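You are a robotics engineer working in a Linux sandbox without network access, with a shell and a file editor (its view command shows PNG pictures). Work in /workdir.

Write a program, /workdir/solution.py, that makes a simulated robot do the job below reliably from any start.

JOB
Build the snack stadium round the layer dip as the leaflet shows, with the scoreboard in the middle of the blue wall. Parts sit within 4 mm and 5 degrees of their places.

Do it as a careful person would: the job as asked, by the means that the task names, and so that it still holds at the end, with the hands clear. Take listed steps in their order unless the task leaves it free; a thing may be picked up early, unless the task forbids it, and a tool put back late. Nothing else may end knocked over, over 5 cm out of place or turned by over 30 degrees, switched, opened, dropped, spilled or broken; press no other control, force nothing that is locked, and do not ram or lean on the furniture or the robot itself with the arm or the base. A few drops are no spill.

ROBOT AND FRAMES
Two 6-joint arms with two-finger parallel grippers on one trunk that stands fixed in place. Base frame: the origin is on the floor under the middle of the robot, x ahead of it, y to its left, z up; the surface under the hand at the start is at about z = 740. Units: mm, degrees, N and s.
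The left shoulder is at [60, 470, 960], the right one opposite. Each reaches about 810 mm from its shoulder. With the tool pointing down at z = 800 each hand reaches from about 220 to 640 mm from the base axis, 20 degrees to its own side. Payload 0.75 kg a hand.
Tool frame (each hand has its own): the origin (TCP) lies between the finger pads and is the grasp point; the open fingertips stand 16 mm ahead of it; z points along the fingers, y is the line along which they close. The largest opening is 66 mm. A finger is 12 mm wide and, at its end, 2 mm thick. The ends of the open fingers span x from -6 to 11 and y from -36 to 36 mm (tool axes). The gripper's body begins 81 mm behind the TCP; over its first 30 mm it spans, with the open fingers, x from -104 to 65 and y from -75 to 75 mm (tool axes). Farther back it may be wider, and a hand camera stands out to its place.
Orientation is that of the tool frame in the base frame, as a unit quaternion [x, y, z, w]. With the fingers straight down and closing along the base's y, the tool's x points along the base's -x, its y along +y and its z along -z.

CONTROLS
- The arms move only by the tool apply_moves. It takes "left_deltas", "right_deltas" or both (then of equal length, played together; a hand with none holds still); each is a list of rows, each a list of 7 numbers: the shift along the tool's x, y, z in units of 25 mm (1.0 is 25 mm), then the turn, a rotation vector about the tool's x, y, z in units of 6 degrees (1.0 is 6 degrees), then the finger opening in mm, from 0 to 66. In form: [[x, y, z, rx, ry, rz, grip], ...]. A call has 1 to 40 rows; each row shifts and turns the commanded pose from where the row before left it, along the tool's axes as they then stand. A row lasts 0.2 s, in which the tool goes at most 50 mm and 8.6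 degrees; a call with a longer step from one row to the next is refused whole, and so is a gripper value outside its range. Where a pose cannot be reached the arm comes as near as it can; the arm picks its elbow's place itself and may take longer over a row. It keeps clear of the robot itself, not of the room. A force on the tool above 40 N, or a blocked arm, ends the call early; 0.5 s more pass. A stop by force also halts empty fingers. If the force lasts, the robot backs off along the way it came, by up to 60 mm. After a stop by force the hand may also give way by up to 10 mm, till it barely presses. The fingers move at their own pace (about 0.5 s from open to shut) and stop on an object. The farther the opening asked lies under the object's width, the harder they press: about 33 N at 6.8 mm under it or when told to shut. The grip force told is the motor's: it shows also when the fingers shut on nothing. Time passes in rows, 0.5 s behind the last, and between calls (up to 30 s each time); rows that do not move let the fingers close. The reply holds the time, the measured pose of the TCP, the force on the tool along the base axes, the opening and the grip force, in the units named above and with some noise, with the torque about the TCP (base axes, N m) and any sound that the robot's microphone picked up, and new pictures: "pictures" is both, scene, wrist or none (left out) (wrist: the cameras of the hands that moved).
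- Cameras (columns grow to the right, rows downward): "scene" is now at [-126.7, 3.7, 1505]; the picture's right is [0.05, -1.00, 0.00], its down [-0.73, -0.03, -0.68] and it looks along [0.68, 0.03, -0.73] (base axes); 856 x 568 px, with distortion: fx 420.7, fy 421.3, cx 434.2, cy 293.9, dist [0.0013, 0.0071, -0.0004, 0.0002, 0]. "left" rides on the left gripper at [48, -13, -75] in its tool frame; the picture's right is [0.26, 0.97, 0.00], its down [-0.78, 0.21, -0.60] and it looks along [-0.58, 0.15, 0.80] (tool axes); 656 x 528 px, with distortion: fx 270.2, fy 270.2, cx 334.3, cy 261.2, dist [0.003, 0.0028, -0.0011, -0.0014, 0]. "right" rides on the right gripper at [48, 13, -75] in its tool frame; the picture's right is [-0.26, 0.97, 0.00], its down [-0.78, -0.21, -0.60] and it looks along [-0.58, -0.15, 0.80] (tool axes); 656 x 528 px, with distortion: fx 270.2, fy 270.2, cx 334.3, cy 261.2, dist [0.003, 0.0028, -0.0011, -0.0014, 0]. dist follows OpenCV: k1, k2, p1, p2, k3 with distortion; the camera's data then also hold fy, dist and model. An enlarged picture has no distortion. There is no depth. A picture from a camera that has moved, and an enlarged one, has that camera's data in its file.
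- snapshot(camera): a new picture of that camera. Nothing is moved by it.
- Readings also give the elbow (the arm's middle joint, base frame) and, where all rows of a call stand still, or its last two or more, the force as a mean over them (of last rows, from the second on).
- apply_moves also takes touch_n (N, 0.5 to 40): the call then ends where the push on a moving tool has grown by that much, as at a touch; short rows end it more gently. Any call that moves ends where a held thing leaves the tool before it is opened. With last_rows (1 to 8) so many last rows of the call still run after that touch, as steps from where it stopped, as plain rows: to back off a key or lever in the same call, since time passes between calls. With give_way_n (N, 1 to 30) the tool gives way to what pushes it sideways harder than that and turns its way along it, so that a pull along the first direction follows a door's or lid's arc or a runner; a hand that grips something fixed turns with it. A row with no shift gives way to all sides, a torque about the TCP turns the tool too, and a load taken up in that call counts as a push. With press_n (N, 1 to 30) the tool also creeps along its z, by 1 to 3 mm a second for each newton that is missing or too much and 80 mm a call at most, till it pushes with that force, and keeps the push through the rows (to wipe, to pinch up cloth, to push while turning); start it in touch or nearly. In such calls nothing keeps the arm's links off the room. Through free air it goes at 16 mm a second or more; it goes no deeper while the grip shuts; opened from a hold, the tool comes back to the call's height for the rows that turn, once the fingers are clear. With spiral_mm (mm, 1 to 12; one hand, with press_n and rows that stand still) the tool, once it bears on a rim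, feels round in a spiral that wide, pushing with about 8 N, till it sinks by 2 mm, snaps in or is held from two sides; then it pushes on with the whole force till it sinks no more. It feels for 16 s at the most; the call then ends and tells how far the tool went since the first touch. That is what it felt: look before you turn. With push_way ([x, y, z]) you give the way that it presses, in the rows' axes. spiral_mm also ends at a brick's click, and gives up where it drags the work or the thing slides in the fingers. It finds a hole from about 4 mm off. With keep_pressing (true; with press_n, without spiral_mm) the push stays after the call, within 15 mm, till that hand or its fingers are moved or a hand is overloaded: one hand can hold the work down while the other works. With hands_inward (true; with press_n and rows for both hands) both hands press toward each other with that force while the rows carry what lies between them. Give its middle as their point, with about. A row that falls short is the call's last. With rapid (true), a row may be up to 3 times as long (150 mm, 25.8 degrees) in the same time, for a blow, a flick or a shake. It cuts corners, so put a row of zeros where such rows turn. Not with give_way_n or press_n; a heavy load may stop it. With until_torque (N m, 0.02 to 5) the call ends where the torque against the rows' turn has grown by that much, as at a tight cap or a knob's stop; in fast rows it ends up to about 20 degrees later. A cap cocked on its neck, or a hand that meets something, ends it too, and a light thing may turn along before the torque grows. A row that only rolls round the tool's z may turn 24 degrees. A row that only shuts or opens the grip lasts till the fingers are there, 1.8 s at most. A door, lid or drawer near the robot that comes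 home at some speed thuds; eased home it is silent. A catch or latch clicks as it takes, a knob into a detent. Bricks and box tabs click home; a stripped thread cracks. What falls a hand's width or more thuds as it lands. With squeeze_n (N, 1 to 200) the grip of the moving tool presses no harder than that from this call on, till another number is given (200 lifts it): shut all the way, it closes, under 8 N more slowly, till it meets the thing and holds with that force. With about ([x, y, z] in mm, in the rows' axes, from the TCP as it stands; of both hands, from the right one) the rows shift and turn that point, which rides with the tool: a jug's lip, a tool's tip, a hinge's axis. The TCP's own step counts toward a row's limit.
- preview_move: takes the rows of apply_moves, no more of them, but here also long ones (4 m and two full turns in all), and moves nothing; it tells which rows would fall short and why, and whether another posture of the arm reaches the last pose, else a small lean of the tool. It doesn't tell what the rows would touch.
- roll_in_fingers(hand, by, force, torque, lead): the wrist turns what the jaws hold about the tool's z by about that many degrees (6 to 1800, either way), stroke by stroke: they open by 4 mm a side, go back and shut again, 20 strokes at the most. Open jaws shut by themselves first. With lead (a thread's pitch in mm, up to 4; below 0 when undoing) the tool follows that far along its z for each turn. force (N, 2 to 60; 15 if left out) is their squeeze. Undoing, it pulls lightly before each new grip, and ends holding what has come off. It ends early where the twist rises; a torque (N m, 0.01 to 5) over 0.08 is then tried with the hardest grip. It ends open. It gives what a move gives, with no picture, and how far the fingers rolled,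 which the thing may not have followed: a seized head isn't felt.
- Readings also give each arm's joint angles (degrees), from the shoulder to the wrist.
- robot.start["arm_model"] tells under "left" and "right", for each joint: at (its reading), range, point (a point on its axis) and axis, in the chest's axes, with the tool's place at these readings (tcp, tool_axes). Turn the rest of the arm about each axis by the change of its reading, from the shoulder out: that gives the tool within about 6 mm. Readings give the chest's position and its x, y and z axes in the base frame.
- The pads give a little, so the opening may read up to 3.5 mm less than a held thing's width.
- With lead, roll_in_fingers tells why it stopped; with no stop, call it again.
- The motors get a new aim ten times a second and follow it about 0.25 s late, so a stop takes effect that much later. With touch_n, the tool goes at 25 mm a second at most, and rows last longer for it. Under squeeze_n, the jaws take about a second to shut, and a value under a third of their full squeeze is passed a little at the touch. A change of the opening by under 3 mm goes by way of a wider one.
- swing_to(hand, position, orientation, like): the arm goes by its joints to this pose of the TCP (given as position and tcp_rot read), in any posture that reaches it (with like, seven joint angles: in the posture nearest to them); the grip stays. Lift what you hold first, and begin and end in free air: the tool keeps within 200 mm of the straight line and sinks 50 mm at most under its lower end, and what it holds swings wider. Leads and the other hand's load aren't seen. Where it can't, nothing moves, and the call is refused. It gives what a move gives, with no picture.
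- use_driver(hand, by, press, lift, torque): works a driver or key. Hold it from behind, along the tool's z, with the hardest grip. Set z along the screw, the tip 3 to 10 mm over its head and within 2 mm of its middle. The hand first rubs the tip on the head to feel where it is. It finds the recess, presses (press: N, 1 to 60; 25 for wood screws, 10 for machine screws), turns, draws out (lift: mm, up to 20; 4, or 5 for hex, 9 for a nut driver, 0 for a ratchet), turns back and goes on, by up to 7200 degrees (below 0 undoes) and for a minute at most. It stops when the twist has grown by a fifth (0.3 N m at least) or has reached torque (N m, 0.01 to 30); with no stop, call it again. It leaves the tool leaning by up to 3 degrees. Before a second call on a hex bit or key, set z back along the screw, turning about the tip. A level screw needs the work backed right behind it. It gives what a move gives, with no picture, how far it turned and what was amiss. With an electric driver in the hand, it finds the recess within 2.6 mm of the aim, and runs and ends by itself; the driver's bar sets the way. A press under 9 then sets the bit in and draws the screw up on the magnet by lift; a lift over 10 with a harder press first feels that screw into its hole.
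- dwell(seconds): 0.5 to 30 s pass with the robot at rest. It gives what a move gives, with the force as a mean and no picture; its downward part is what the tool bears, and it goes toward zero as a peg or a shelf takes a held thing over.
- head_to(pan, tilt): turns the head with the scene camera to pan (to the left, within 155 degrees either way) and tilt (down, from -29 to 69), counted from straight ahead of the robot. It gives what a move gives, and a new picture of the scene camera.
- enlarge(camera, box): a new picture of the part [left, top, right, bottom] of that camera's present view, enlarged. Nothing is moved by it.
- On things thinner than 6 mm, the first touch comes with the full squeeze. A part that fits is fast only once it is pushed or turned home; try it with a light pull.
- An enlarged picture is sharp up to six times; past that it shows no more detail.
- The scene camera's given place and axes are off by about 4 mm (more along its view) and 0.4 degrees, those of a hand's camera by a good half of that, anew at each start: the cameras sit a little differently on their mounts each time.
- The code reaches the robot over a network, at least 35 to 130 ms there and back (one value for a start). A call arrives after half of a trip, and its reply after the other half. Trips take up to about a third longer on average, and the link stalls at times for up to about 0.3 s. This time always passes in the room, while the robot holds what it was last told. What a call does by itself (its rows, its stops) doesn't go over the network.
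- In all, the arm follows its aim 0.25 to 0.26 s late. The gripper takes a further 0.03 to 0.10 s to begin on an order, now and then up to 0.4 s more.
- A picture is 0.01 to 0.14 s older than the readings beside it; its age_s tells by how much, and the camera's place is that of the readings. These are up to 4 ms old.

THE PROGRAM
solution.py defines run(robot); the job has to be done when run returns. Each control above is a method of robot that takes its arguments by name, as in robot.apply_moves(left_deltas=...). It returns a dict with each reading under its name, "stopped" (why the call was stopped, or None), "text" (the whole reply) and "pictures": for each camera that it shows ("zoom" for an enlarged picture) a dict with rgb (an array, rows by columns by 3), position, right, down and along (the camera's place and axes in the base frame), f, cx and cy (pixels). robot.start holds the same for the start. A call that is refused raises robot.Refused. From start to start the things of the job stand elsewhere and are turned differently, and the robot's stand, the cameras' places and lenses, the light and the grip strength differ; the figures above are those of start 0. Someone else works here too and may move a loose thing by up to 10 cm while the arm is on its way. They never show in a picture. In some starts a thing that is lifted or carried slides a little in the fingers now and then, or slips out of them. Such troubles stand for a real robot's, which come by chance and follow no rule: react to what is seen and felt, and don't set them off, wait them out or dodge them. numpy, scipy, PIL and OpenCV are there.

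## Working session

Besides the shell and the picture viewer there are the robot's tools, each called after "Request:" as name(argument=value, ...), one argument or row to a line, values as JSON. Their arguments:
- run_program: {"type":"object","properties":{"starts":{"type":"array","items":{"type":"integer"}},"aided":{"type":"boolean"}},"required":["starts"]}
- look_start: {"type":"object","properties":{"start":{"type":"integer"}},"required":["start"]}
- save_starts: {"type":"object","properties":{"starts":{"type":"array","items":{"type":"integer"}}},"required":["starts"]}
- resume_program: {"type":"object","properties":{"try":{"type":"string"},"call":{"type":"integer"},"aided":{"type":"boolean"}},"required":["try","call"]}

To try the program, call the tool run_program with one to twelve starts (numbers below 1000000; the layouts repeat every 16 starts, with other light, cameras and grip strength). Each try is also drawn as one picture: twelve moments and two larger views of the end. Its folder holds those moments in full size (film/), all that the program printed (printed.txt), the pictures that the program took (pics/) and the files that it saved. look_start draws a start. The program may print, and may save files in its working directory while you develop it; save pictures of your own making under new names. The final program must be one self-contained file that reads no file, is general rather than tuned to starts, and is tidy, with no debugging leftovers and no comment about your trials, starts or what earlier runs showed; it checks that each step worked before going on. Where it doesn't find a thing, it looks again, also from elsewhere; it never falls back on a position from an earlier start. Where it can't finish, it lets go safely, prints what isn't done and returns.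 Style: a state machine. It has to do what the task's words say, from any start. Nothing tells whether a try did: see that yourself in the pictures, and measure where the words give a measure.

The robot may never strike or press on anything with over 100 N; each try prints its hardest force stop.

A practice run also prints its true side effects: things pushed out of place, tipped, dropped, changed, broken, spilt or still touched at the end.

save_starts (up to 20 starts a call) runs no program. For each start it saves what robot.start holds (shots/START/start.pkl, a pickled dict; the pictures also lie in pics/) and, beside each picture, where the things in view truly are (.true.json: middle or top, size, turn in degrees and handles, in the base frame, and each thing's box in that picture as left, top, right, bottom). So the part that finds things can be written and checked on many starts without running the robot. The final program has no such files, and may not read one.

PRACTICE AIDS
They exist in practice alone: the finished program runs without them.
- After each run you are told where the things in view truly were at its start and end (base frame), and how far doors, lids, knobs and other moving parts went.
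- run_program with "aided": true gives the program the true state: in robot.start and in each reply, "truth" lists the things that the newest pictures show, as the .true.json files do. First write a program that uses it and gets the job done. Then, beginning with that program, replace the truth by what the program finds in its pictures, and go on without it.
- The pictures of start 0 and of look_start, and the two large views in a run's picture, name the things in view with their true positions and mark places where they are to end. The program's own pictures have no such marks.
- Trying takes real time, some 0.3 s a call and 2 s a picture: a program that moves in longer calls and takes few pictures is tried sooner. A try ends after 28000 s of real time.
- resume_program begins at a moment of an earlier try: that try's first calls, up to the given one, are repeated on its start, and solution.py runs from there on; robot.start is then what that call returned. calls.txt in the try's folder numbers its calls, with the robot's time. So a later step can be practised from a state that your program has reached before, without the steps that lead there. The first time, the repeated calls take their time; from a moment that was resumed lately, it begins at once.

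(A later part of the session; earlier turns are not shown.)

```bash
cd /workdir; cat src/p4_*.py src/p4b*.py src/p5_*.py
```

```text
# ---------------------------------------------------------------------------
# The arms' kinematics
# ---------------------------------------------------------------------------

TOOL_AXES = np.array([[0.0, 0, 1], [0, 1, 0], [-1, 0, 0]])
JOINTS = [0, 1, 3, 4, 5, 6]


def turn_about(axis, angle):
    """Rotations about x, y or z for an angle or an array of angles."""
    one, two = (axis + 1) % 3, (axis + 2) % 3
    result = np.zeros(np.shape(angle) + (3, 3))
    result[..., axis, axis] = 1
    result[..., one, one] = result[..., two, two] = np.cos(angle)
    result[..., two, one] = np.sin(angle)
    result[..., one, two] = -np.sin(angle)
    return result


class Linkage:
    """Waist, shoulder, elbow, forearm roll, wrist pitch and twist, in radians."""

    def __init__(self, start, hand):
        model = start["arm_model"][hand]
        chest = pose(start["chest position"], np.array(start["chest axes"]).T)
        points = carry(chest, model["point"])
        self.shoulder, elbow, wrist = points[1], points[3], points[5]
        self.home = chest @ pose(model["tcp"], Rotation.from_matrix(np.array(model["tool_axes"]).T).as_matrix())
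        self.upper = np.linalg.norm(elbow - self.shoulder)
        self.fore = np.linalg.norm(wrist - elbow)
        self.hand = np.linalg.norm(self.home[:3, 3] - wrist)
        side = np.sign(model["axis"][0][2])
        self.sign = np.array([side, 1, 1, side, 1, side])
        self.kink = np.arcsin((elbow - self.shoulder)[2] / self.upper) + model["at"][1] * DEG
        self.limits = np.sort(np.array(model["range"])[JOINTS] * self.sign[:, None]) * DEG

    def angles(self, reading):
        return np.array(reading)[JOINTS] * self.sign * DEG

    def links(self, q):
        """The tool's pose, and a point on each joint's axis with that axis."""
        waist = turn_about(2, q[0])
        upper = waist @ turn_about(1, q[1] - self.kink)
        fore = waist @ turn_about(1, q[1] + q[2] - np.pi / 2)
        rolled = fore @ turn_about(0, q[3])
        pitched = rolled @ turn_about(1, q[4])
        elbow = self.shoulder + self.upper * upper[:, 0]
        wrist = elbow + self.fore * fore[:, 0]
        tool = pose(wrist + self.hand * pitched[:, 0], pitched @ turn_about(0, q[5]) @ TOOL_AXES)
        points = np.array([self.shoulder, self.shoulder, elbow, wrist, wrist, wrist])
        return tool, points, np.array([Z, waist[:, 1], waist[:, 1], fore[:, 0], rolled[:, 1], pitched[:, 0]])

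    def forward(self, q):
        return self.links(q)[0]

    def jacobian(self, q, at=None):
        tool, points, axes = self.links(q)
        return np.vstack([np.cross(axes, (tool[:3, 3] if at is None else at) - points).T, axes.T])

    def solve(self, tool):
        """Joint angles for a pose or an array of poses; NaN where the arm is too short."""
        reach = tool[..., :3, 3] - self.hand * tool[..., :3, 2] - self.shoulder
        out, up = np.hypot(reach[..., 0], reach[..., 1]), reach[..., 2]
        span = np.hypot(out, up)
        cosine = (self.upper ** 2 + span ** 2 - self.fore ** 2) / (2 * self.upper * span)
        rise = np.arctan2(up, out) + np.arccos(np.where(np.abs(cosine) < 1, cosine, np.nan))
        dip = np.arctan2(self.upper * np.sin(rise) - up, out - self.upper * np.cos(rise))
        waist = np.arctan2(reach[..., 1], reach[..., 0])
        fore = turn_about(2, waist) @ turn_about(1, dip)
        rest = np.swapaxes(fore, -1, -2) @ tool[..., :3, :3] @ TOOL_AXES.T
        return np.stack([waist, self.kink - rise, dip + np.pi / 2 - self.kink + rise,
                         np.arctan2(rest[..., 1, 0], -rest[..., 2, 0]),
                         np.arccos(np.clip(rest[..., 0, 0], -1, 1)),
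                         np.arctan2(rest[..., 0, 1], rest[..., 0, 2])], -1)

    def read(self, reply, hand):
        """The joint angles that best agree with all of a reply's rounded readings."""
        told = self.angles(reply[hand + "_joint angles"])
        tool = pose(reply[hand + "_position"], Rotation.from_quat(reply[hand + "_tcp_rot"]).as_matrix())
        weight = np.r_[np.full(3, 1 / 0.1), np.full(3, 1 / (0.05 * DEG))]
        rows = np.vstack([self.jacobian(told) * weight[:, None], np.eye(6) / (0.04 * DEG)])
        miss = np.r_[twist_between(self.forward(told), tool) * weight, np.zeros(6)]
        return told + np.linalg.lstsq(rows, miss, rcond=None)[0]


def tool_turn(heading, tilt=0.0):
    """Fingers down, closing across the heading, and swung towards the heading by the tilt."""
    return turn_about(2, np.multiply(heading, DEG)) @ turn_about(1, np.multiply(tilt, -DEG)) @ np.diag([-1.0, 1, -1])


def row_between(a, b, grip):
    step = inverse(a) @ b
    return [*(step[:3, 3] / 25).tolist(), *(rotation_vector(step) / DEG / 6).tolist(), float(grip)]


# ---------------------------------------------------------------------------
# The gripper's outline, in the tool's frame, and gaps between boxes
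# ---------------------------------------------------------------------------

WIDEST = 66.0
FAR = 25.0

# Sections through a finger: z, its range in x, and its range in y outside the pad.
FINGER = np.array([[-80, -23, 21, 4, 40], [-65, -24, 23, 4, 33], [-57, -27, 29, 3.5, 30], [-50, -25, 28, 3, 28],
                   [-40, -20, 21, 2.5, 24], [-10, -11, 13.5, 0.5, 12], [16.5, -3, 7, 0, 2.5]])
FINGER_CUTS = [-80, -57, -40, -28, -18, -10, -3, 4, 11, 16.5]


def corners_of(block):
    return np.array(list(itertools.product(*np.transpose(block))), float)


def finger_pieces(width):
    """Convex pieces of both fingers, each as the eight corners of a warped box."""
    return [np.array([(x, side * (width / 2 + y), z) for z, *spans in pair for x in spans[:2] for y in spans[2:]])
            for side in (-1, 1) for pair in zip(FINGER, FINGER[1:])]


def finger_boxes(width):
    back, front, inner, outer = (np.interp(FINGER_CUTS, FINGER[:, 0], column) for column in FINGER.T[1:])
    boxes = np.stack([np.column_stack([pick(x[:-1], x[1:]), pick(y[:-1], y[1:]) + width / 2, z]) for pick, x, y, z in
                      ((np.minimum, back, inner, FINGER_CUTS[:-1]), (np.maximum, front, outer, FINGER_CUTS[1:]))], 1)
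    return np.vstack([boxes, np.sort(boxes * (1, -1, 1), 1)])


def body_boxes(side=None):
    """The rail, the neck, the wrist, the bulky mount and the hand camera, of one hand or of either."""
    camera = (-26, 26) if side is None else sorted((-side, -side * 26))
    return np.array([[(-37, -77, -103), (29, 77, -74)], [(-38, -28, -175), (24, 28, -103)],
                     [(-38, -42, -232), (34, 42, -175)], [(-113, -25, -143), (-38, 25, -95)],
                     [(29, camera[0], -94), (63, camera[1], -71)]], float)


def hand_boxes(width, side=None):
    return np.vstack([finger_boxes(width), body_boxes(side)])


def lowest(boxes, places):
    """The height of the lowest corner of some boxes, for each of their poses."""
    up = places[..., 2, :3]
    return places[..., 2, 3] + (up @ boxes.mean(1).T - np.abs(up) @ np.ptp(boxes, axis=1).T / 2).min(-1)


class Solids:
    """Things to keep clear of, given as pairs of boxes and their pose."""

    def __init__(self, items):
        self.items = list(items)
        self.half = np.vstack([np.ptp(boxes, axis=1) / 2 for boxes, _ in self.items])
        self.axes = np.vstack([np.tile(place[:3, :3], (len(boxes), 1, 1)) for boxes, place in self.items])
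        middle = np.vstack([carry(place, boxes.mean(1)) for boxes, place in self.items])
        self.middle = np.einsum("ki,kij->kj", middle, self.axes)
        self.into = self.axes.transpose(1, 0, 2).reshape(3, -1)

    def gap(self, boxes, places):
        """The least gap to some boxes for each of their poses, up to FAR; negative where they overlap."""
        places = np.reshape(places, (-1, 4, 4))
        half = np.ptp(boxes, axis=1) / 2
        middles = boxes.mean(1) @ places[:, :3, :3].transpose(0, 2, 1) + places[:, None, :3, 3]
        offsets = (middles @ self.into).reshape(*middles.shape[:2], *self.middle.shape) - self.middle
        outside = np.maximum(np.abs(offsets) - self.half, 0)
        reach = (np.linalg.norm(half, axis=1)[:, None] + FAR) ** 2
        which, mine, theirs = np.nonzero(np.einsum("mnkj,mnkj->mnk", outside, outside) < reach)
        t, a, b = offsets[which, mine, theirs], self.half[theirs], half[mine]
        turn = self.axes[theirs].transpose(0, 2, 1) @ places[which, :3, :3]
        size, one, two = np.abs(turn), [1, 2, 0], [2, 0, 1]
        their_faces = np.abs(t) - a - np.einsum("nij,nj->ni", size, b)
        my_faces = np.abs(np.einsum("ni,nij->nj", t, turn)) - b - np.einsum("ni,nij->nj", a, size)
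        edges = (np.abs(t[:, two, None] * turn[:, one] - t[:, one, None] * turn[:, two])
                 - a[:, one, None] * size[:, two] - a[:, two, None] * size[:, one]
                 - b[:, None, one] * size[:, :, two] - b[:, None, two] * size[:, :, one])
        edges = np.where(size < 0.999, edges / np.sqrt(np.maximum(1 - size ** 2, 1e-6)), -np.inf)
        result = np.full(len(places), FAR)
        np.minimum.at(result, which, np.hstack([their_faces, my_faces, edges.reshape(-1, 9)]).max(1))
        return result


# ---------------------------------------------------------------------------
# An arm: its calibration, its friction and its moves
# ---------------------------------------------------------------------------

# Expected sizes of the joints' offsets, their sag for each N m, the camera's slip on its mount,
# the shift and tilt of the arm's stand, and the errors in the two long links.
ERROR_SIZES = np.r_[np.array([1, 1, 1.5, 2, 2, 3]) * DEG, np.array([0, 0.1, 0.2, 0.4, 0.4, 0]) * DEG,
                    np.full(3, 1.5), np.full(3, 0.25 * DEG), (7.0, 7.0, 4.0), np.array([0.6, 0.6, 0]) * DEG,
                    np.full(2, 1.5)]
ROW_LIMIT = (49.0, 8.4)
FINEST_STEP = np.array([0.015, 0.015, 0.02, 0.04, 0.04, 0.08]) * DEG


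class Setback(Exception):
    """A step did not work out."""


class Arm:
    def __init__(self, robot, hand):
        self.robot, self.hand = robot, hand
        self.side = 1 if hand == "left" else -1
        self.linkage = Linkage(robot.start, hand)
        first = Picture(robot.start["pictures"][hand])
        self.white = first.white
        self.mount = inverse(self.linkage.home) @ first.told
        self.assume(np.zeros(len(ERROR_SIZES)))
        self.grip = 66.0
        self.load = 0.0
        self.note(robot.start)
        self.aim, self.synced = self.q.copy(), False
        self.parked = pose((330, 640 * self.side, 1100), tool_turn(0))
        self.learned = np.zeros((2, 6))

    def note(self, reply):
        self.reply = reply
        self.q = self.linkage.read(reply, self.hand)
        self.width = reply[self.hand + "_gripper_width"]

    def torques(self, q):
        """The pull of gravity on each joint, in N m."""
        tool, points, axes = self.linkage.links(q)
        masses = ((0.4 * points[1] + 0.6 * points[2], 0.8, 2), (0.5 * (points[2] + points[3]), 0.85, 3),
                  (points[3] + 80 * tool[:3, 2], 0.85, 6), (tool[:3, 3], self.load, 6))
        result = np.zeros(6)
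        for place, mass, count in masses:
            lever = place - points[:count]
            result[:count] += (lever[:, 0] * axes[:count, 1] - lever[:, 1] * axes[:count, 0]) * mass * 9.81e-3
        return result

    def assume(self, errors):
        self.errors = errors
        self.eye = nudged(self.mount, errors[12:18])
        shoulder = pose(self.linkage.shoulder)
        self.stand = nudged(shoulder, errors[18:24]) @ inverse(shoulder)
        self.model = copy.copy(self.linkage)
        self.model.upper += errors[24]
        self.model.fore += errors[25]

    def bend(self, q):
        return self.errors[:6] + self.errors[6:12] * self.torques(q)

    def pose_at(self, q):
        """Where the tool truly is when the motors read q."""
        return self.stand @ self.model.forward(q + self.bend(q))

    def angles_for(self, tool):
        q = self.model.solve(inverse(self.stand) @ tool)
        return q - self.bend(q - self.errors[:6])

    def reach(self, tool):
        q = self.angles_for(tool)
        if not np.isfinite(q).all():
            raise Setback(f"the {self.hand} arm cannot reach that far")
        return q

    @property
    def world(self):
        return self.pose_at(self.q)

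    def link_solids(self, q):
        """The forearm and the upper arm, each as a box and its pose."""
        _, joints, axes = self.model.links(q + self.errors[:6])
        solids = []
        for a, b, half in ((joints[3], joints[2], 34), (joints[2], joints[1], 70)):
            along = unit(b - a)
            frame = pose(a, np.column_stack([np.cross(axes[1], along), axes[1], along]))
            solids.append((box(half, 45, (-25, np.linalg.norm(b - a) + 30))[None], self.stand @ frame))
        return solids

    def solids(self):
        return [(hand_boxes(self.width, self.side), self.world), *self.link_solids(self.q)]

    def finger_pieces(self):
        return [carry(self.world, piece) for piece in finger_pieces(self.width)]

    def pieces(self):
        """Convex pieces of the fingers, the hand and the two long links, in the world."""
        solids = [(body_boxes(self.side), self.world), *self.link_solids(self.q)]
        return self.finger_pieces() + [carry(place, corners_of(block)) for boxes, place in solids for block in boxes]

    def strain(self, tools):
        """How awkward poses are for the arm: 0 for easy ones, infinite for those it cannot take."""
        q = (self.model.solve(inverse(self.stand) @ tools) - self.errors[:6]) / DEG
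        wrist = tools[..., :2, 3] - self.linkage.hand * tools[..., :2, 2] - self.linkage.shoulder[:2]
        bend = q[..., 2] - 90 + self.linkage.kink / DEG
        needs = np.array([(42 - bend) / 27, (35 - q[..., 4]) / 23, (q[..., 4] - 108) / 14, (np.abs(q[..., 3]) - 80) / 55,
                          (np.abs(q[..., 5]) - 145) / 24, (230 - np.linalg.norm(wrist, axis=-1)) / 70,
                          (np.abs(q[..., 1] + 17) - 76) / 10])
        return np.where((needs < 1).all(0), 4 * (np.maximum(needs, 0) ** 3).sum(0), np.inf)

    def eased(self, tool, most=200.0):
        """The pose drawn in, or pushed out, as far as the arm needs."""
        if self.strain(tool) < 2.5:
            return tool
        inward = unit((self.linkage.shoulder - tool[:3, 3]) * (1, 1, 0))
        steps = np.linspace(-most, most, 81)
        options = shifted(tool, np.outer(steps, inward))
        return options[np.argmin(np.clip(self.strain(options), 2.5, 1e3) + np.abs(steps) / 10)]

    def calibrate(self, views):
        """Fit the arm's errors to views: (angles, the camera's pose as seen, its covariance)."""
        slack = np.diag(np.r_[np.full(3, 0.15), np.full(3, 0.04 * DEG)] ** 2)
        weights = [np.linalg.inv(np.linalg.cholesky(0.1 * covariance + slack)) for _, _, covariance in views]

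        def misses(values):
            self.assume(values * ERROR_SIZES)
            return np.concatenate([weight @ twist_between(self.pose_at(q) @ self.eye, camera)
                                   for (q, camera, _), weight in zip(views, weights)] + [values])

        values = least_squares(misses, np.zeros(len(ERROR_SIZES)), max_nfev=8).x
        return np.linalg.norm(misses(values)[:6 * len(views)].reshape(-1, 6), axis=1)

    def band(self, q):
        """How far the aim must lie below and above each joint for it to move."""
        pull = self.torques(q)
        half = np.array([0.14, 0.12 + 0.10 * abs(pull[1]), 0.40, 0.2, 0.2, 0.16])
        middle = -pull * np.array([0, 0.04, 0.04, 0.1, 0.1, 0])
        return np.array([middle - half, middle + half]) * DEG + self.learned

    def sync(self, q):
        """Swing to these angles, which also makes the robot's aim known."""
        tool = self.linkage.forward(q)
        like = np.insert(q * self.linkage.sign / DEG, 2, 0.0)
        self.note(self.robot.swing_to(hand=self.hand, position=tool[:3, 3].tolist(), like=like.tolist(),
                                      orientation=Rotation.from_matrix(tool[:3, :3]).as_quat().tolist()))
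        self.aim, self.synced = q.copy(), True

    def rows(self, aims):
        rows, last = [], self.aim
        for aim in aims:
            count = 1
            while True:
                tools = [self.linkage.forward(q) for q in np.linspace(last, aim, count + 1)]
                if all((np.array(gap_between(a, b)) < ROW_LIMIT).all() for a, b in zip(tools, tools[1:])):
                    break
                count += 1
            rows += [row_between(a, b, self.grip) for a, b in zip(tools, tools[1:])]
            last = aim
        return rows

    def send(self, aims):
        """Play aims for the joints; after an early stop the robot's aim is only roughly known."""
        rows = self.rows(aims)
        while rows:
            part, rows = rows[:40], rows[40:]
            self.note(self.robot.apply_moves(**{self.hand + "_deltas": part}, pictures="none"))
            if self.reply["stopped"]:
                self.aim, self.synced = self.q.copy(), False
                raise Setback(f"the {self.hand} arm stopped: {self.reply['stopped']}")
        self.aim = aims[-1].copy()

        self.grip = opening
        self.send([self.aim] * 2)

    def relax(self):
        """Stop pressing, without moving."""
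        self.send([self.q + self.band(self.q).mean(0)])

    def follow(self, path, learn=True):
        """Go through joint angles, with the aim leading each joint by its friction."""
        start, aims = self.q, []
        last, lead, way = self.q, self.aim - self.q, np.zeros(6)
        for q in path:
            low, high = self.band(q)
            moving = np.abs(q - last) > FINEST_STEP
            way, last = np.where(moving, np.sign(q - last), way), np.where(moving, q, last)
            lead = np.where(way > 0, high, np.where(way < 0, low, lead))
            aims.append(last + lead)
        self.send(aims)
        if learn:
            stuck = (self.q - start) * way < FINEST_STEP / 2
            short = np.clip(last - self.q + stuck * way * FINEST_STEP, -0.5 * DEG, 0.5 * DEG)
            self.learned = np.clip(self.learned + np.array([way < 0, way > 0]) * short, -1.2 * DEG, 1.2 * DEG)

    def paced(self, corners, speed=1.0):
        """Rows along a line through joint angles that start and end gently."""
        corners = np.array([self.q, *corners])
        fine = np.concatenate([np.linspace(a, b, 8, endpoint=False) for a, b in zip(corners, corners[1:])]
                              + [corners[-1:]])
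        tools = [self.linkage.forward(q) for q in fine]
        steps = [(np.array(gap_between(a, b)) / ROW_LIMIT).max() / 0.85 for a, b in zip(tools, tools[1:])]
        run = np.r_[0, np.cumsum(steps)] + 1e-9 * np.arange(len(fine))
        marks = [run[-1]]
        while marks[-1] > 0:
            marks.append(marks[-1] - min(speed, 0.03 + 1.2 * (run[-1] - marks[-1]), 0.25 + 0.5 * marks[-1]))
        return np.column_stack([np.interp(marks[-2::-1] + marks[:1], run, joint) for joint in fine.T])

    def swing(self, corners, speed=1.0):
        self.follow(self.paced(corners, speed))

    def line(self, *tools, speed=0.3):
        """Go through poses in straight lines."""
        path = []
        for start, end in zip((self.world, *tools), tools):
            twist = twist_between(start, end)
            count = int(np.linalg.norm(twist[:3]) / 15) + 1
            path += [self.reach(nudged(start, twist * k / count)) for k in range(1, count + 1)]
        self.swing(path, speed)

    def settle(self, tool, tolerance, tries=3):
        """Correct in free air till the tool is within a tolerance, in mm and degrees."""
        for _ in range(tries):
            if max(gap_between(self.world, tool)) > tolerance:
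                self.line(tool, speed=0.2)
```

```bash
cd /workdir; cat src/p5b*.py src/p6*.py
```

```text
# ---------------------------------------------------------------------------
# The kit: kinds of parts, how to hold them, and the seats that the leaflet shows
# ---------------------------------------------------------------------------

@dataclass(eq=False)
class Grasp:
    """The tool's pose on a part, and how poorly it holds the part and guides it into a seat.

    A pinch is a skew grasp that should turn a standing part till it is held by the squared one."""
    tool: np.ndarray
    width: float
    holding: float
    guiding: float
    squared: object = None


@dataclass(eq=False)
class Kind:
    name: str
    shape: Shape
    period: float
    count: int = 1
    grasps: list = field(default_factory=list)
    pinches: list = field(default_factory=list)
    foot: float = 0.0
    mass: float = 0.03
    level: bool = False
    round: bool = False
    loose: bool = True
    lying: list = field(default_factory=list)
    beside: list = field(default_factory=list)

    def add_grasps(self, spots, headings, tilts, width, best_tilt=25.0):
        """Spots are a point, its cost for holding and its cost for guiding."""
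        own = Solids([(self.shape.solid, np.eye(4))])
        for (point, holding, guiding), heading, tilt in itertools.product(spots, headings, tilts):
            tool = pose(point, tool_turn(heading, tilt))
            if own.gap(finger_boxes(width + 3), tool)[0] > 1 and own.gap(body_boxes(), tool)[0] > 5:
                blind = max(0.0, best_tilt - 10 - tilt) / 10
                self.grasps.append(Grasp(tool, width, holding + (tilt / 70) ** 2,
                                         guiding + blind + ((tilt - best_tilt) / 35) ** 2))
        return self

    def add_pinches(self, spots, skews, width):
        """Pinches with the fingertips, for parts that stand too far off to be grasped squarely.

        Spots are a point for the fingertips and the heading of a square grasp."""
        body = np.stack(np.meshgrid(*(np.linspace(low, high, 15) for low, high in self.shape.bounds.T)), -1).reshape(-1, 3)
        between = finger_boxes(0)[:len(FINGER_CUTS) - 1] + [(-2, -99, 0), (2, 99, 2)]
        for (point, heading), skew, tilt, spin in itertools.product(spots, skews, range(15, 70, 10), (0, 180)):
            square, skewed = (pose(point, tool_turn(heading + turn, tilt)) @ upright(z=-14, yaw=spin) for turn in (0, skew))
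            points = carry(inverse(skewed), body)
            across = points[inside(between, points), 1]
            if np.ptp(across) < WIDEST - 14:
                skewed = skewed @ pose(Y * (across.min() + across.max()) / 2)
                self.pinches.append(Grasp(skewed, 4 * np.ceil(np.ptp(across) / 4), 3 + (skew / 20) ** 2, 0, Grasp(square, width, 2, 2)))
        return self


@dataclass(eq=False)
class Seat:
    """A place on the base or on other seats' parts, with the depth and the play of its socket."""
    name: str
    kind: Kind
    place: np.ndarray
    depth: float
    play: float
    hosts: tuple = ()
    part: object = None
    tries: int = 0

    def goal(self, base):
        """Where the part belongs, given how the base and the hosts stand."""
        goal = base.world @ self.place
        if not self.hosts or any(host.part is None for host in self.hosts):
            return goal
        level = self.place[2, 3] + self.depth
        tops = [carry(inverse(goal) @ host.part.world, Z * (level - host.place[2, 3])) for host in self.hosts]
        x, y, _ = np.mean(tops, 0)
        if len(tops) == 2:
            dx, dy, _ = tops[1] - tops[0]
            return goal @ upright(x, y, 0, np.arctan(dy / dx) / DEG)
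        if self.kind.round:
            return goal @ upright(x, y)
        return goal @ upright(0, y, 0, wrapped(yaw_of(inverse(goal) @ self.hosts[0].part.world), 180))


def make_kinds():
    flat, tilts, steep = (0, 180), range(-40, 61, 10), range(-60, 81, 10)
    kinds = [Kind("base", base_shape(), 180, loose=False).add_grasps(
        [((x, -125, 31), 0, 0) for x in (-60, 0, 60)], flat, tilts, 34)]
    kinds.append(Kind("leaflet", leaflet_shape(), 360, loose=False))
    kinds.append(Kind("holder", holder_shape(), 180, loose=False).add_grasps(
        [((x, 0, 25), 0, 0) for x in (-125, -50, 32, 90, 125)], flat, tilts, 32))
    kinds.append(Kind("dip dish", dish_shape(), 180, mass=0.3, level=True).add_grasps(
        [((s * 72.5, 0, 57), 0, 0) for s in (-1, 1)], (90, 270), tilts, 5, 10))
    for colour, half, filling in (("red", 95, None), ("blue", 95, None), ("black", 50, "green"), ("white", 50, "orange")):
        spots = [((x, 0, z), (x / 35) ** 2 + cost, 0) for x in np.arange(-60, 61, 15) if abs(x) < half - 18
                 for z, cost in ((33, 0), (39, 0.7), (43, 2))]
        kinds.append(Kind(colour + " tray", tray_shape(colour, half, filling), 180, mass=half / 800, level=True)
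                     .add_grasps(spots, flat, tilts, 46, 10))
    kinds.append(Kind("corner post", post_shape(), 90, 4).add_grasps(
        [((0, 0, 36), 0, 0.3), ((0, 0, 46), 0, 0), ((0, 0, 60), 0.2, 0.8), ((0, 0, 74), 0.4, 2)], range(0, 360, 90), steep, 26)
        .add_pinches([(carry(upright(yaw=turn), (8, 0, 70)), turn) for turn in range(0, 360, 90)], range(-40, 41, 10), 26))
    spots = [((0, 0, 70), 0, 0), ((0, 0, 48), 0.8, 0.3)]
    spots += [((0, s * 27, z), cost, 4) for s in (-1, 1) for z, cost in ((79, 0.8), (106, 2))]
    kinds.append(Kind("goal post", goal_shape(), 180, 2, foot=5).add_grasps(spots, (90, 270), steep, 8))
    kinds.append(Kind("pennant", pennant_shape(), 360, 2, foot=4, round=True)
                 .add_grasps([((0, 0, 34), 0.3, 5), ((0, 0, 46), 0, 0.3), ((0, 0, 55), 0, 0)], range(0, 360, 30), range(-40, 91, 10), 5)
                 .add_grasps([((2, 0, 86), 0, 2)], flat, steep, 5))
    for colour, half, count in (("white", 112, 2), ("blue", 155, 1), ("red", 155, 1)):
        spots = [((x, 0, z), (x / 75) ** 2 + cost, (x / 45) ** 2) for x in np.arange(-120, 121, 20) if abs(x) < half - 20
                 for z, cost in ((50, 0), (58, 1))]
        kinds.append(Kind(colour + " wall", wall_shape(colour, half), 180, count, foot=6, mass=half / 2000)
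                     .add_grasps(spots, flat, tilts, 6, 10))
    kinds.append(Kind("scoreboard", board_shape(), 180).add_grasps(
        [((x, 0, z), (x / 35) ** 2 + cost, (x / 35) ** 2) for x in range(-42, 43, 14) for z, cost in ((36, 0), (47, 0.5))],
        flat, range(-40, 76, 5), 18)
        .add_pinches([((-s * 23, 0, 38), 90 - 90 * s) for s in (-1, 1)], range(-60, 61, 10), 18))
    kinds = {kind.name: kind for kind in kinds}
    for name, sockets in (("goal post", (-98, -2)), ("pennant", (65, 115))):
        kinds[name].beside = [("holder", upright(yaw=turn) @ upright(x, 0, kinds[name].foot, -90))
                              for x in sockets for turn in (0, 180)]
    for colour in ("white", "blue", "red"):
        kinds[colour + " wall"].beside = [("wall", upright(y=y)) for y in (-72, -36, 36, 72)]
    return kinds


def make_seats(kinds):
    """The seats in the leaflet's order; the base's x points to the right and its y away."""
    def seat(name, kind, x, y, z=FLOOR, yaw=0.0, depth=BASE_TOP - FLOOR, play=1.0, hosts=()):
        return Seat(name, kinds[kind], upright(x, y, z, yaw), depth, play, hosts)

    sides, ends = {-1: "left", 1: "right"}, {1: "far", -1: "near"}
    seats = [seat("dip dish", "dip dish", 0, 0),
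             seat("blue tray", "blue tray", 0, SIDE_TRAY_AT), seat("red tray", "red tray", 0, -SIDE_TRAY_AT),
             seat("white tray", "white tray", -END_TRAY_AT, 0, yaw=90),
             seat("black tray", "black tray", END_TRAY_AT, 0, yaw=90)]
    seats += [seat(f"{side} goal post", "goal post", s * GOAL_AT, 0, play=0.6) for s, side in sides.items()]
    posts = {(s, t): seat(f"{end} {side} corner post", "corner post", s * POST_AT[0], t * POST_AT[1], play=0.6)
             for t, end in ends.items() for s, side in sides.items()}
    slot = dict(z=BASE_TOP, depth=FLOOR + 84 - BASE_TOP)
    walls = [seat(f"{colour} wall", f"{colour} wall", 0, t * POST_AT[1], hosts=(posts[-1, t], posts[1, t]), **slot)
             for t, colour in ((1, "blue"), (-1, "red"))]
    walls += [seat(f"{side} white wall", "white wall", s * POST_AT[0], 0, yaw=90, hosts=(posts[s, -1], posts[s, 1]), **slot)
              for s, side in sides.items()]
    board = seat("scoreboard", "scoreboard", 0, POST_AT[1], BASE_TOP + 64.5 - 14, depth=14, hosts=(walls[0],))
    pennants = [seat(f"{side} pennant", "pennant", s * POST_AT[0], POST_AT[1], FLOOR + 79 - 20, 90 + 90 * s, 20, 0.4,
                     (posts[s, 1],)) for s, side in sides.items()]
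    return [*seats, *posts.values(), *walls, board, *pennants]


# ---------------------------------------------------------------------------
# What is believed about the things on the table, and how looks correct it
# ---------------------------------------------------------------------------

HAND_DOUBT = spread(1.0, 0.2)
STANDING_DOUBT = spread((3, 3, 0.4), (0.3, 0.3, 3))
PANORAMA_FOCAL = 1150.0
GONE, SURE, FOUND = 0.35, 0.5, 0.58
ENOUGH = 25


class Part:
    """A thing with its pose on the table, on another part or in a hand; no pose while it is lost."""

    def __init__(self, kind):
        self.kind, self.shape, self.name = kind, kind.shape, kind.name
        self.place = self.on = None
        self.rise = 35.0
        self.failed = []
        self.shifts = 0

    def misgivings(self, move):
        """The cost of trying a grasp like those that have failed on this part."""
        return 4.0 * sum(arm is move.arm and max(gap_between(grasp.tool, move.grasp.tool)) < 12 for arm, grasp in self.failed)

    @property
    def world(self):
        return self.place if self.on is None else self.on.world @ self.place

    def move_to(self, on):
        world, self.on = self.world, on
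        self.place = world if on is None else inverse(on.world) @ world

    def hold_doubt(self):
        """How the part may have shifted between the pads, and turned about them."""
        doubt = spread((1.5, 0.5, 1.5), (1.2, 2.5, 1.2))
        doubt[:3, 3:] = np.cross(doubt[3:, 3:].T, self.place[:3, 3]).T
        return np.column_stack([doubt, np.r_[0, 0, 0, self.place[:3, 2] * 5 * DEG]]) if self.kind.round else doubt

    @property
    def corners(self):
        return carry(self.world, self.shape.corners)

    @property
    def middle(self):
        return carry(self.world, self.shape.bounds.mean(0))


def solids_of(parts):
    return [(part.shape.solid, part.world) for part in parts]


@dataclass
class Seen:
    """The share of a part's edges in view that the pictures bear out, and their number."""
    share: float
    count: int


def stitched(tiles):
    """One picture from enlarged tiles of the same view."""
    spans = np.array([[(np.array(corner) - (tile["cx"], tile["cy"])) * PANORAMA_FOCAL / tile["f"]
                       for corner in ((0, 0), np.shape(tile["rgb"])[1::-1])] for tile in tiles])
    low = spans[:, 0].min(0)
    size = tuple(int(v) for v in spans[:, 1].max(0) - low)
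    rgb = np.zeros((size[1], size[0], 3), np.uint8)
    for tile, (corner, _) in zip(tiles, spans):
        scale = PANORAMA_FOCAL / tile["f"]
        warp = np.column_stack([np.eye(2) * scale, corner - low + (scale - 1) / 2])
        cv2.warpAffine(np.asarray(tile["rgb"]), warp, size, rgb, cv2.INTER_CUBIC, cv2.BORDER_TRANSPARENT)
    return dict(tiles[0], rgb=rgb, f=PANORAMA_FOCAL, fy=PANORAMA_FOCAL, cx=-low[0], cy=-low[1])


class World:
    def __init__(self, robot):
        self.robot = robot
        self.arms = [Arm(robot, "left"), Arm(robot, "right")]
        self.kinds = make_kinds()
        self.seats = make_seats(self.kinds)
        self.parts = [Part(kind) for kind in self.kinds.values() for _ in range(kind.count)]
        self.base, _, self.holder = self.parts[:3]
        self.overview = self.table_view = None
        self.sights = []

    @property
    def known(self):
        return [part for part in self.parts if part.place is not None]

    @property
    def lost(self):
        return [part for part in self.parts if part.place is None]

    def free(self, kind):
        """The known parts of a kind that are not in their seats."""
        return [part for part in self.known if part.kind is kind and all(seat.part is not part for seat in self.seats)]

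    def other(self, arm):
        return self.arms[arm is self.arms[0]]

    def cargo(self, arm):
        return next((part for part in self.parts if part.on is arm), None)

    def riders(self, carrier):
        """The parts that stand in or on another."""
        low, high = carrier.shape.bounds
        return [part for part in self.known if part is not carrier and part.on not in self.arms
                and inside(np.array([[low, high + 80 * Z]]), carry(inverse(carrier.world), part.world[None, :3, 3]))[0]]

    def things(self, without=()):
        return solids_of(part for part in self.known if part not in without)

    def room(self):
        """The table, the wall behind it, the robot's stand, and what lies beyond the table's free stretch."""
        x, y = (TABLE_AREA.mean(0) if self.base.place is None else self.base.place[:2, 3])
        blocks = [box(2000, 2000, (0, TABLE)), box(300, 2000, (0, 2000), (x + 690, 0)), box(300, 2000, (0, 860), (-105, 0))]
        for arm in self.arms:
            blocks += [box(110, 110, (0, 1010), arm.linkage.shoulder[:2]),
                       box(2000, 300, (0, TABLE + 260), (0, y + 1050 * arm.side))]
        return [(np.array(blocks), np.eye(4))]

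    def obstacles(self, without=()):
        return self.room() + self.things(without)

    @property
    def headroom(self):
        """The height above which a hand passes over all parts."""
        tops = [part.corners[:, 2].max() for part in self.known if part.kind.loose and part.on not in self.arms]
        return max([TABLE + 110, *tops]) + 22

    # Pictures

    def aim_head(self):
        self.overview = Picture(self.robot.head_to(pan=0, tilt=50)["pictures"]["scene"])

    def enlarged(self, low, high):
        return self.robot.enlarge(camera="scene", box=np.rint([*low, *high]).astype(int).tolist())["pictures"]["zoom"]

    def from_head(self, data):
        picture = Picture(data, self.overview.white)
        picture.camera = Frame(self.overview.camera.world)
        picture.hide([piece for arm in self.arms for piece in arm.pieces()], picture.focal[0] / 500)
        return picture

    def scene_picture(self, points, margin=14):
        """The head camera's picture, enlarged round some points."""
        size, pixels = self.overview.size, self.overview.pixels(points)
        half = size * np.clip((np.ptp(pixels, axis=0) / 2 + margin) / size, 1 / 12, 0.5).max()
        middle = np.clip((pixels.min(0) + pixels.max(0)) / 2, half, size - half)
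        return self.from_head(self.enlarged(middle - half, middle + half))

    def panorama(self):
        """The whole table, sharply, from the head camera."""
        room = np.column_stack([TABLE_AREA, (TABLE, TABLE)])
        pixels = self.overview.pixels(np.vstack([corners_of(room), (room[1, 0], 0, TABLE + 280)]))
        low, high = np.maximum(pixels.min(0), 0), np.minimum(pixels.max(0), self.overview.size)
        size = np.ceil(self.overview.size * self.overview.focal[0] / PANORAMA_FOCAL)
        counts = np.ceil((high - low) / (size - 6)).astype(int)
        corners = itertools.product(*(np.linspace(a, b, n) for a, b, n in zip(low, high - size, counts)))
        self.table_view = self.from_head(stitched([self.enlarged(corner, corner + size) for corner in corners]))
        return self.table_view

    def bare(self, spots, radius):
        """Whether the last panorama showed the bare table round each spot."""
        ring = carry(upright(z=TABLE), turn_about(2, np.arange(12) * np.pi / 6) @ X * radius)
        pixels = self.table_view.pixels(spots[:, None] + np.vstack([ring, (ring + TABLE * Z) / 2]))
        return (likeness(self.table_view.sample(pixels), np.array(COLOURS["cream"])) > 0.5).all(1)

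    def hand_picture(self, arm):
        picture = Picture(self.robot.snapshot(camera=arm.hand)["pictures"][arm.hand], arm.white)
        picture.camera, picture.arm = Frame(arm.world @ arm.eye), arm
        picture.hide(arm.finger_pieces(), 3)
        picture.hide(self.other(arm).pieces(), 5)
        return picture

    # Correcting and finding

    def look(self, pictures, doubts, anchors=(), rounds=3):
        """Correct the parts and hands that are in doubt; the anchors are trusted."""
        frames = {None: None}

        def frame_of(thing):
            if thing not in frames:
                place, on = (thing.world, None) if thing in self.arms else (thing.place, thing.on)
                frames[thing] = Frame(place, doubts.get(thing), frame_of(on))
            return frames[thing]

        for picture in pictures:
            if picture.arm is not None:
                picture.camera = Frame(picture.arm.eye, None, frame_of(picture.arm))
        shown = [part for part in dict.fromkeys([*doubts, *anchors]) if part not in self.arms]
        self.sights = [Sight(picture, part.shape, frame_of(part)) for part in shown for picture in pictures]
        fit(self.sights, [(part.shape, frame_of(part)) for part in self.known], rounds=rounds)
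        for thing in doubts:
            if thing in self.arms:
                thing.stand = frame_of(thing).world @ inverse(thing.world) @ thing.stand
            else:
                thing.place = frame_of(thing).local
        result = {}
        for part in shown:
            own = [sight for sight in self.sights if sight.frame is frames[part]]
            count = sum(sight.count for sight in own)
            result[part] = Seen(sum(sight.agreement * sight.count for sight in own) / max(count, 1), count)
        return result

    def confirm(self, pictures, doubts):
        """Look, with growing doubt, till the pictures bear out the parts; the first of them has to be in view."""
        kept = {thing: thing.stand if thing in self.arms else thing.place for thing in doubts}
        wanted, missing = next(iter(doubts)), []
        for scale in (1, 3, 6):
            seen = self.look(pictures, {thing: doubt * (scale if thing in missing else scale ** 0.5)
                                        for thing, doubt in doubts.items()})
            missing = [part for part, outcome in seen.items()
                       if outcome.share < SURE and (outcome.count >= ENOUGH or part is wanted)]
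            if not missing and seen[wanted].count >= ENOUGH:
                return
            for thing, value in kept.items():
                setattr(thing, "stand" if thing in self.arms else "place", value)
        raise Setback(f"the {(missing or [wanted])[0].name} does not show where it should be")

    def recheck(self, picture, parts):
        """Correct the standing parts that a picture shows well, and return those that it shows to be gone."""
        gone = []
        for part in parts:
            place = part.place
            seen = self.look([picture], {part: STANDING_DOUBT})[part]
            if seen.share < FOUND or seen.count < 2 * ENOUGH:
                part.place = place
            if seen.share < GONE and seen.count >= 2 * ENOUGH:
                gone.append(part)
        return gone

    def merit(self, picture, part, doubt):
        """Fit a part from where it is supposed to be, and rate the outcome."""
        seen = self.look([picture], {part: doubt})[part]
        whole = Sight(picture, part.shape, Frame(part.world))
        whole.lay_out([])
        in_view = min(1.0, (2 * seen.count / max(whole.count, 40)) ** 0.5)
        return seen.share * in_view * (0.6 + 0.4 * badge_shown(picture, part.shape, part.world))

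    def overlaps(self, part):
        others = self.things([part, *(other for other in self.known if other.on is part)])
        return bool(others) and Solids(others).gap(part.shape.solid, part.world)[0] < -3

    def choose(self, picture, part, guesses, doubt):
        """Give a part the best of some guessed poses, or none if the picture bears none out."""
        rated = [(FOUND, None)]
        for part.place in guesses:
            if not self.overlaps(part):
                merit = self.merit(picture, part, doubt)
                rated += [] if self.overlaps(part) else [(merit, part.place)]
        _, part.place = max(rated, key=lambda entry: entry[0])

    def find_base(self, finder):
        guesses = finder.guesses(self.base.shape, np.eye(4), 180, 4)
        self.choose(finder.picture, self.base, guesses, spread((4, 4, 3), (0.4, 0.4, 3)))
        if self.base.place is not None:
            self.base.place = upright(*self.base.place[:2, 3], TABLE, wrapped(yaw_of(self.base.place) + 90, 180) - 90)

    def level_head(self, picture):
        """Correct the head camera's pose so that the base lies flat on the table."""
        picture.camera = Frame(picture.told, spread(4, 0.4))
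        self.look([picture], {self.base: spread((10, 10, 0), (0, 0, 1))}, rounds=4)
        picture.camera = self.overview.camera = Frame(picture.camera.world)

    def locate_camera(self, arm):
        """A view for calibrating an arm, if its camera shows the base well."""
        picture = self.hand_picture(arm)
        picture.camera = Frame(arm.world @ arm.eye, spread(7, 2.5))
        sight = Sight(picture, self.base.shape, Frame(self.base.world), most=400)
        fit([sight], [(part.shape, Frame(part.world)) for part in self.known if part is not self.base], rounds=4)
        return [(arm.q.copy(), picture.camera.local, picture.camera.covariance)] if sight.agreement > 0.75 else []

    def sits(self, part, seat):
        """Whether a part is as near to its place as the leaflet asks."""
        error = inverse(self.base.world @ seat.place) @ part.world
        turn = wrapped(yaw_of(error), part.kind.period)
        return np.linalg.norm(error[:3, 3]) < 3.5 and max(abs(turn), lean_of(error)) < 4.5

    def forget(self, part):
        part.on = part.place = None
        for seat in self.seats:
            if seat.part is part:
                seat.part = None

    def find_lost(self, finder):
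        """Search for the lost parts; a second pass also tries the places that their neighbours suggest."""
        wanted = self.lost
        guesses = {kind: finder.guesses(kind.shape, upright(z=kind.foot), kind.period, 4 + 2 * kind.count)
                   for kind in dict.fromkeys(part.kind for part in wanted)}
        for part in wanted:
            self.choose(finder.picture, part, guesses[part.kind], STANDING_DOUBT)
        for part in wanted:
            if part.kind.beside or part.place is None:
                hints = [other.world @ offset for other in self.known for word, offset in part.kind.beside
                         if word in other.name and other is not part and other.on is None]
                self.choose(finder.picture, part, hints + guesses[part.kind], STANDING_DOUBT)
```

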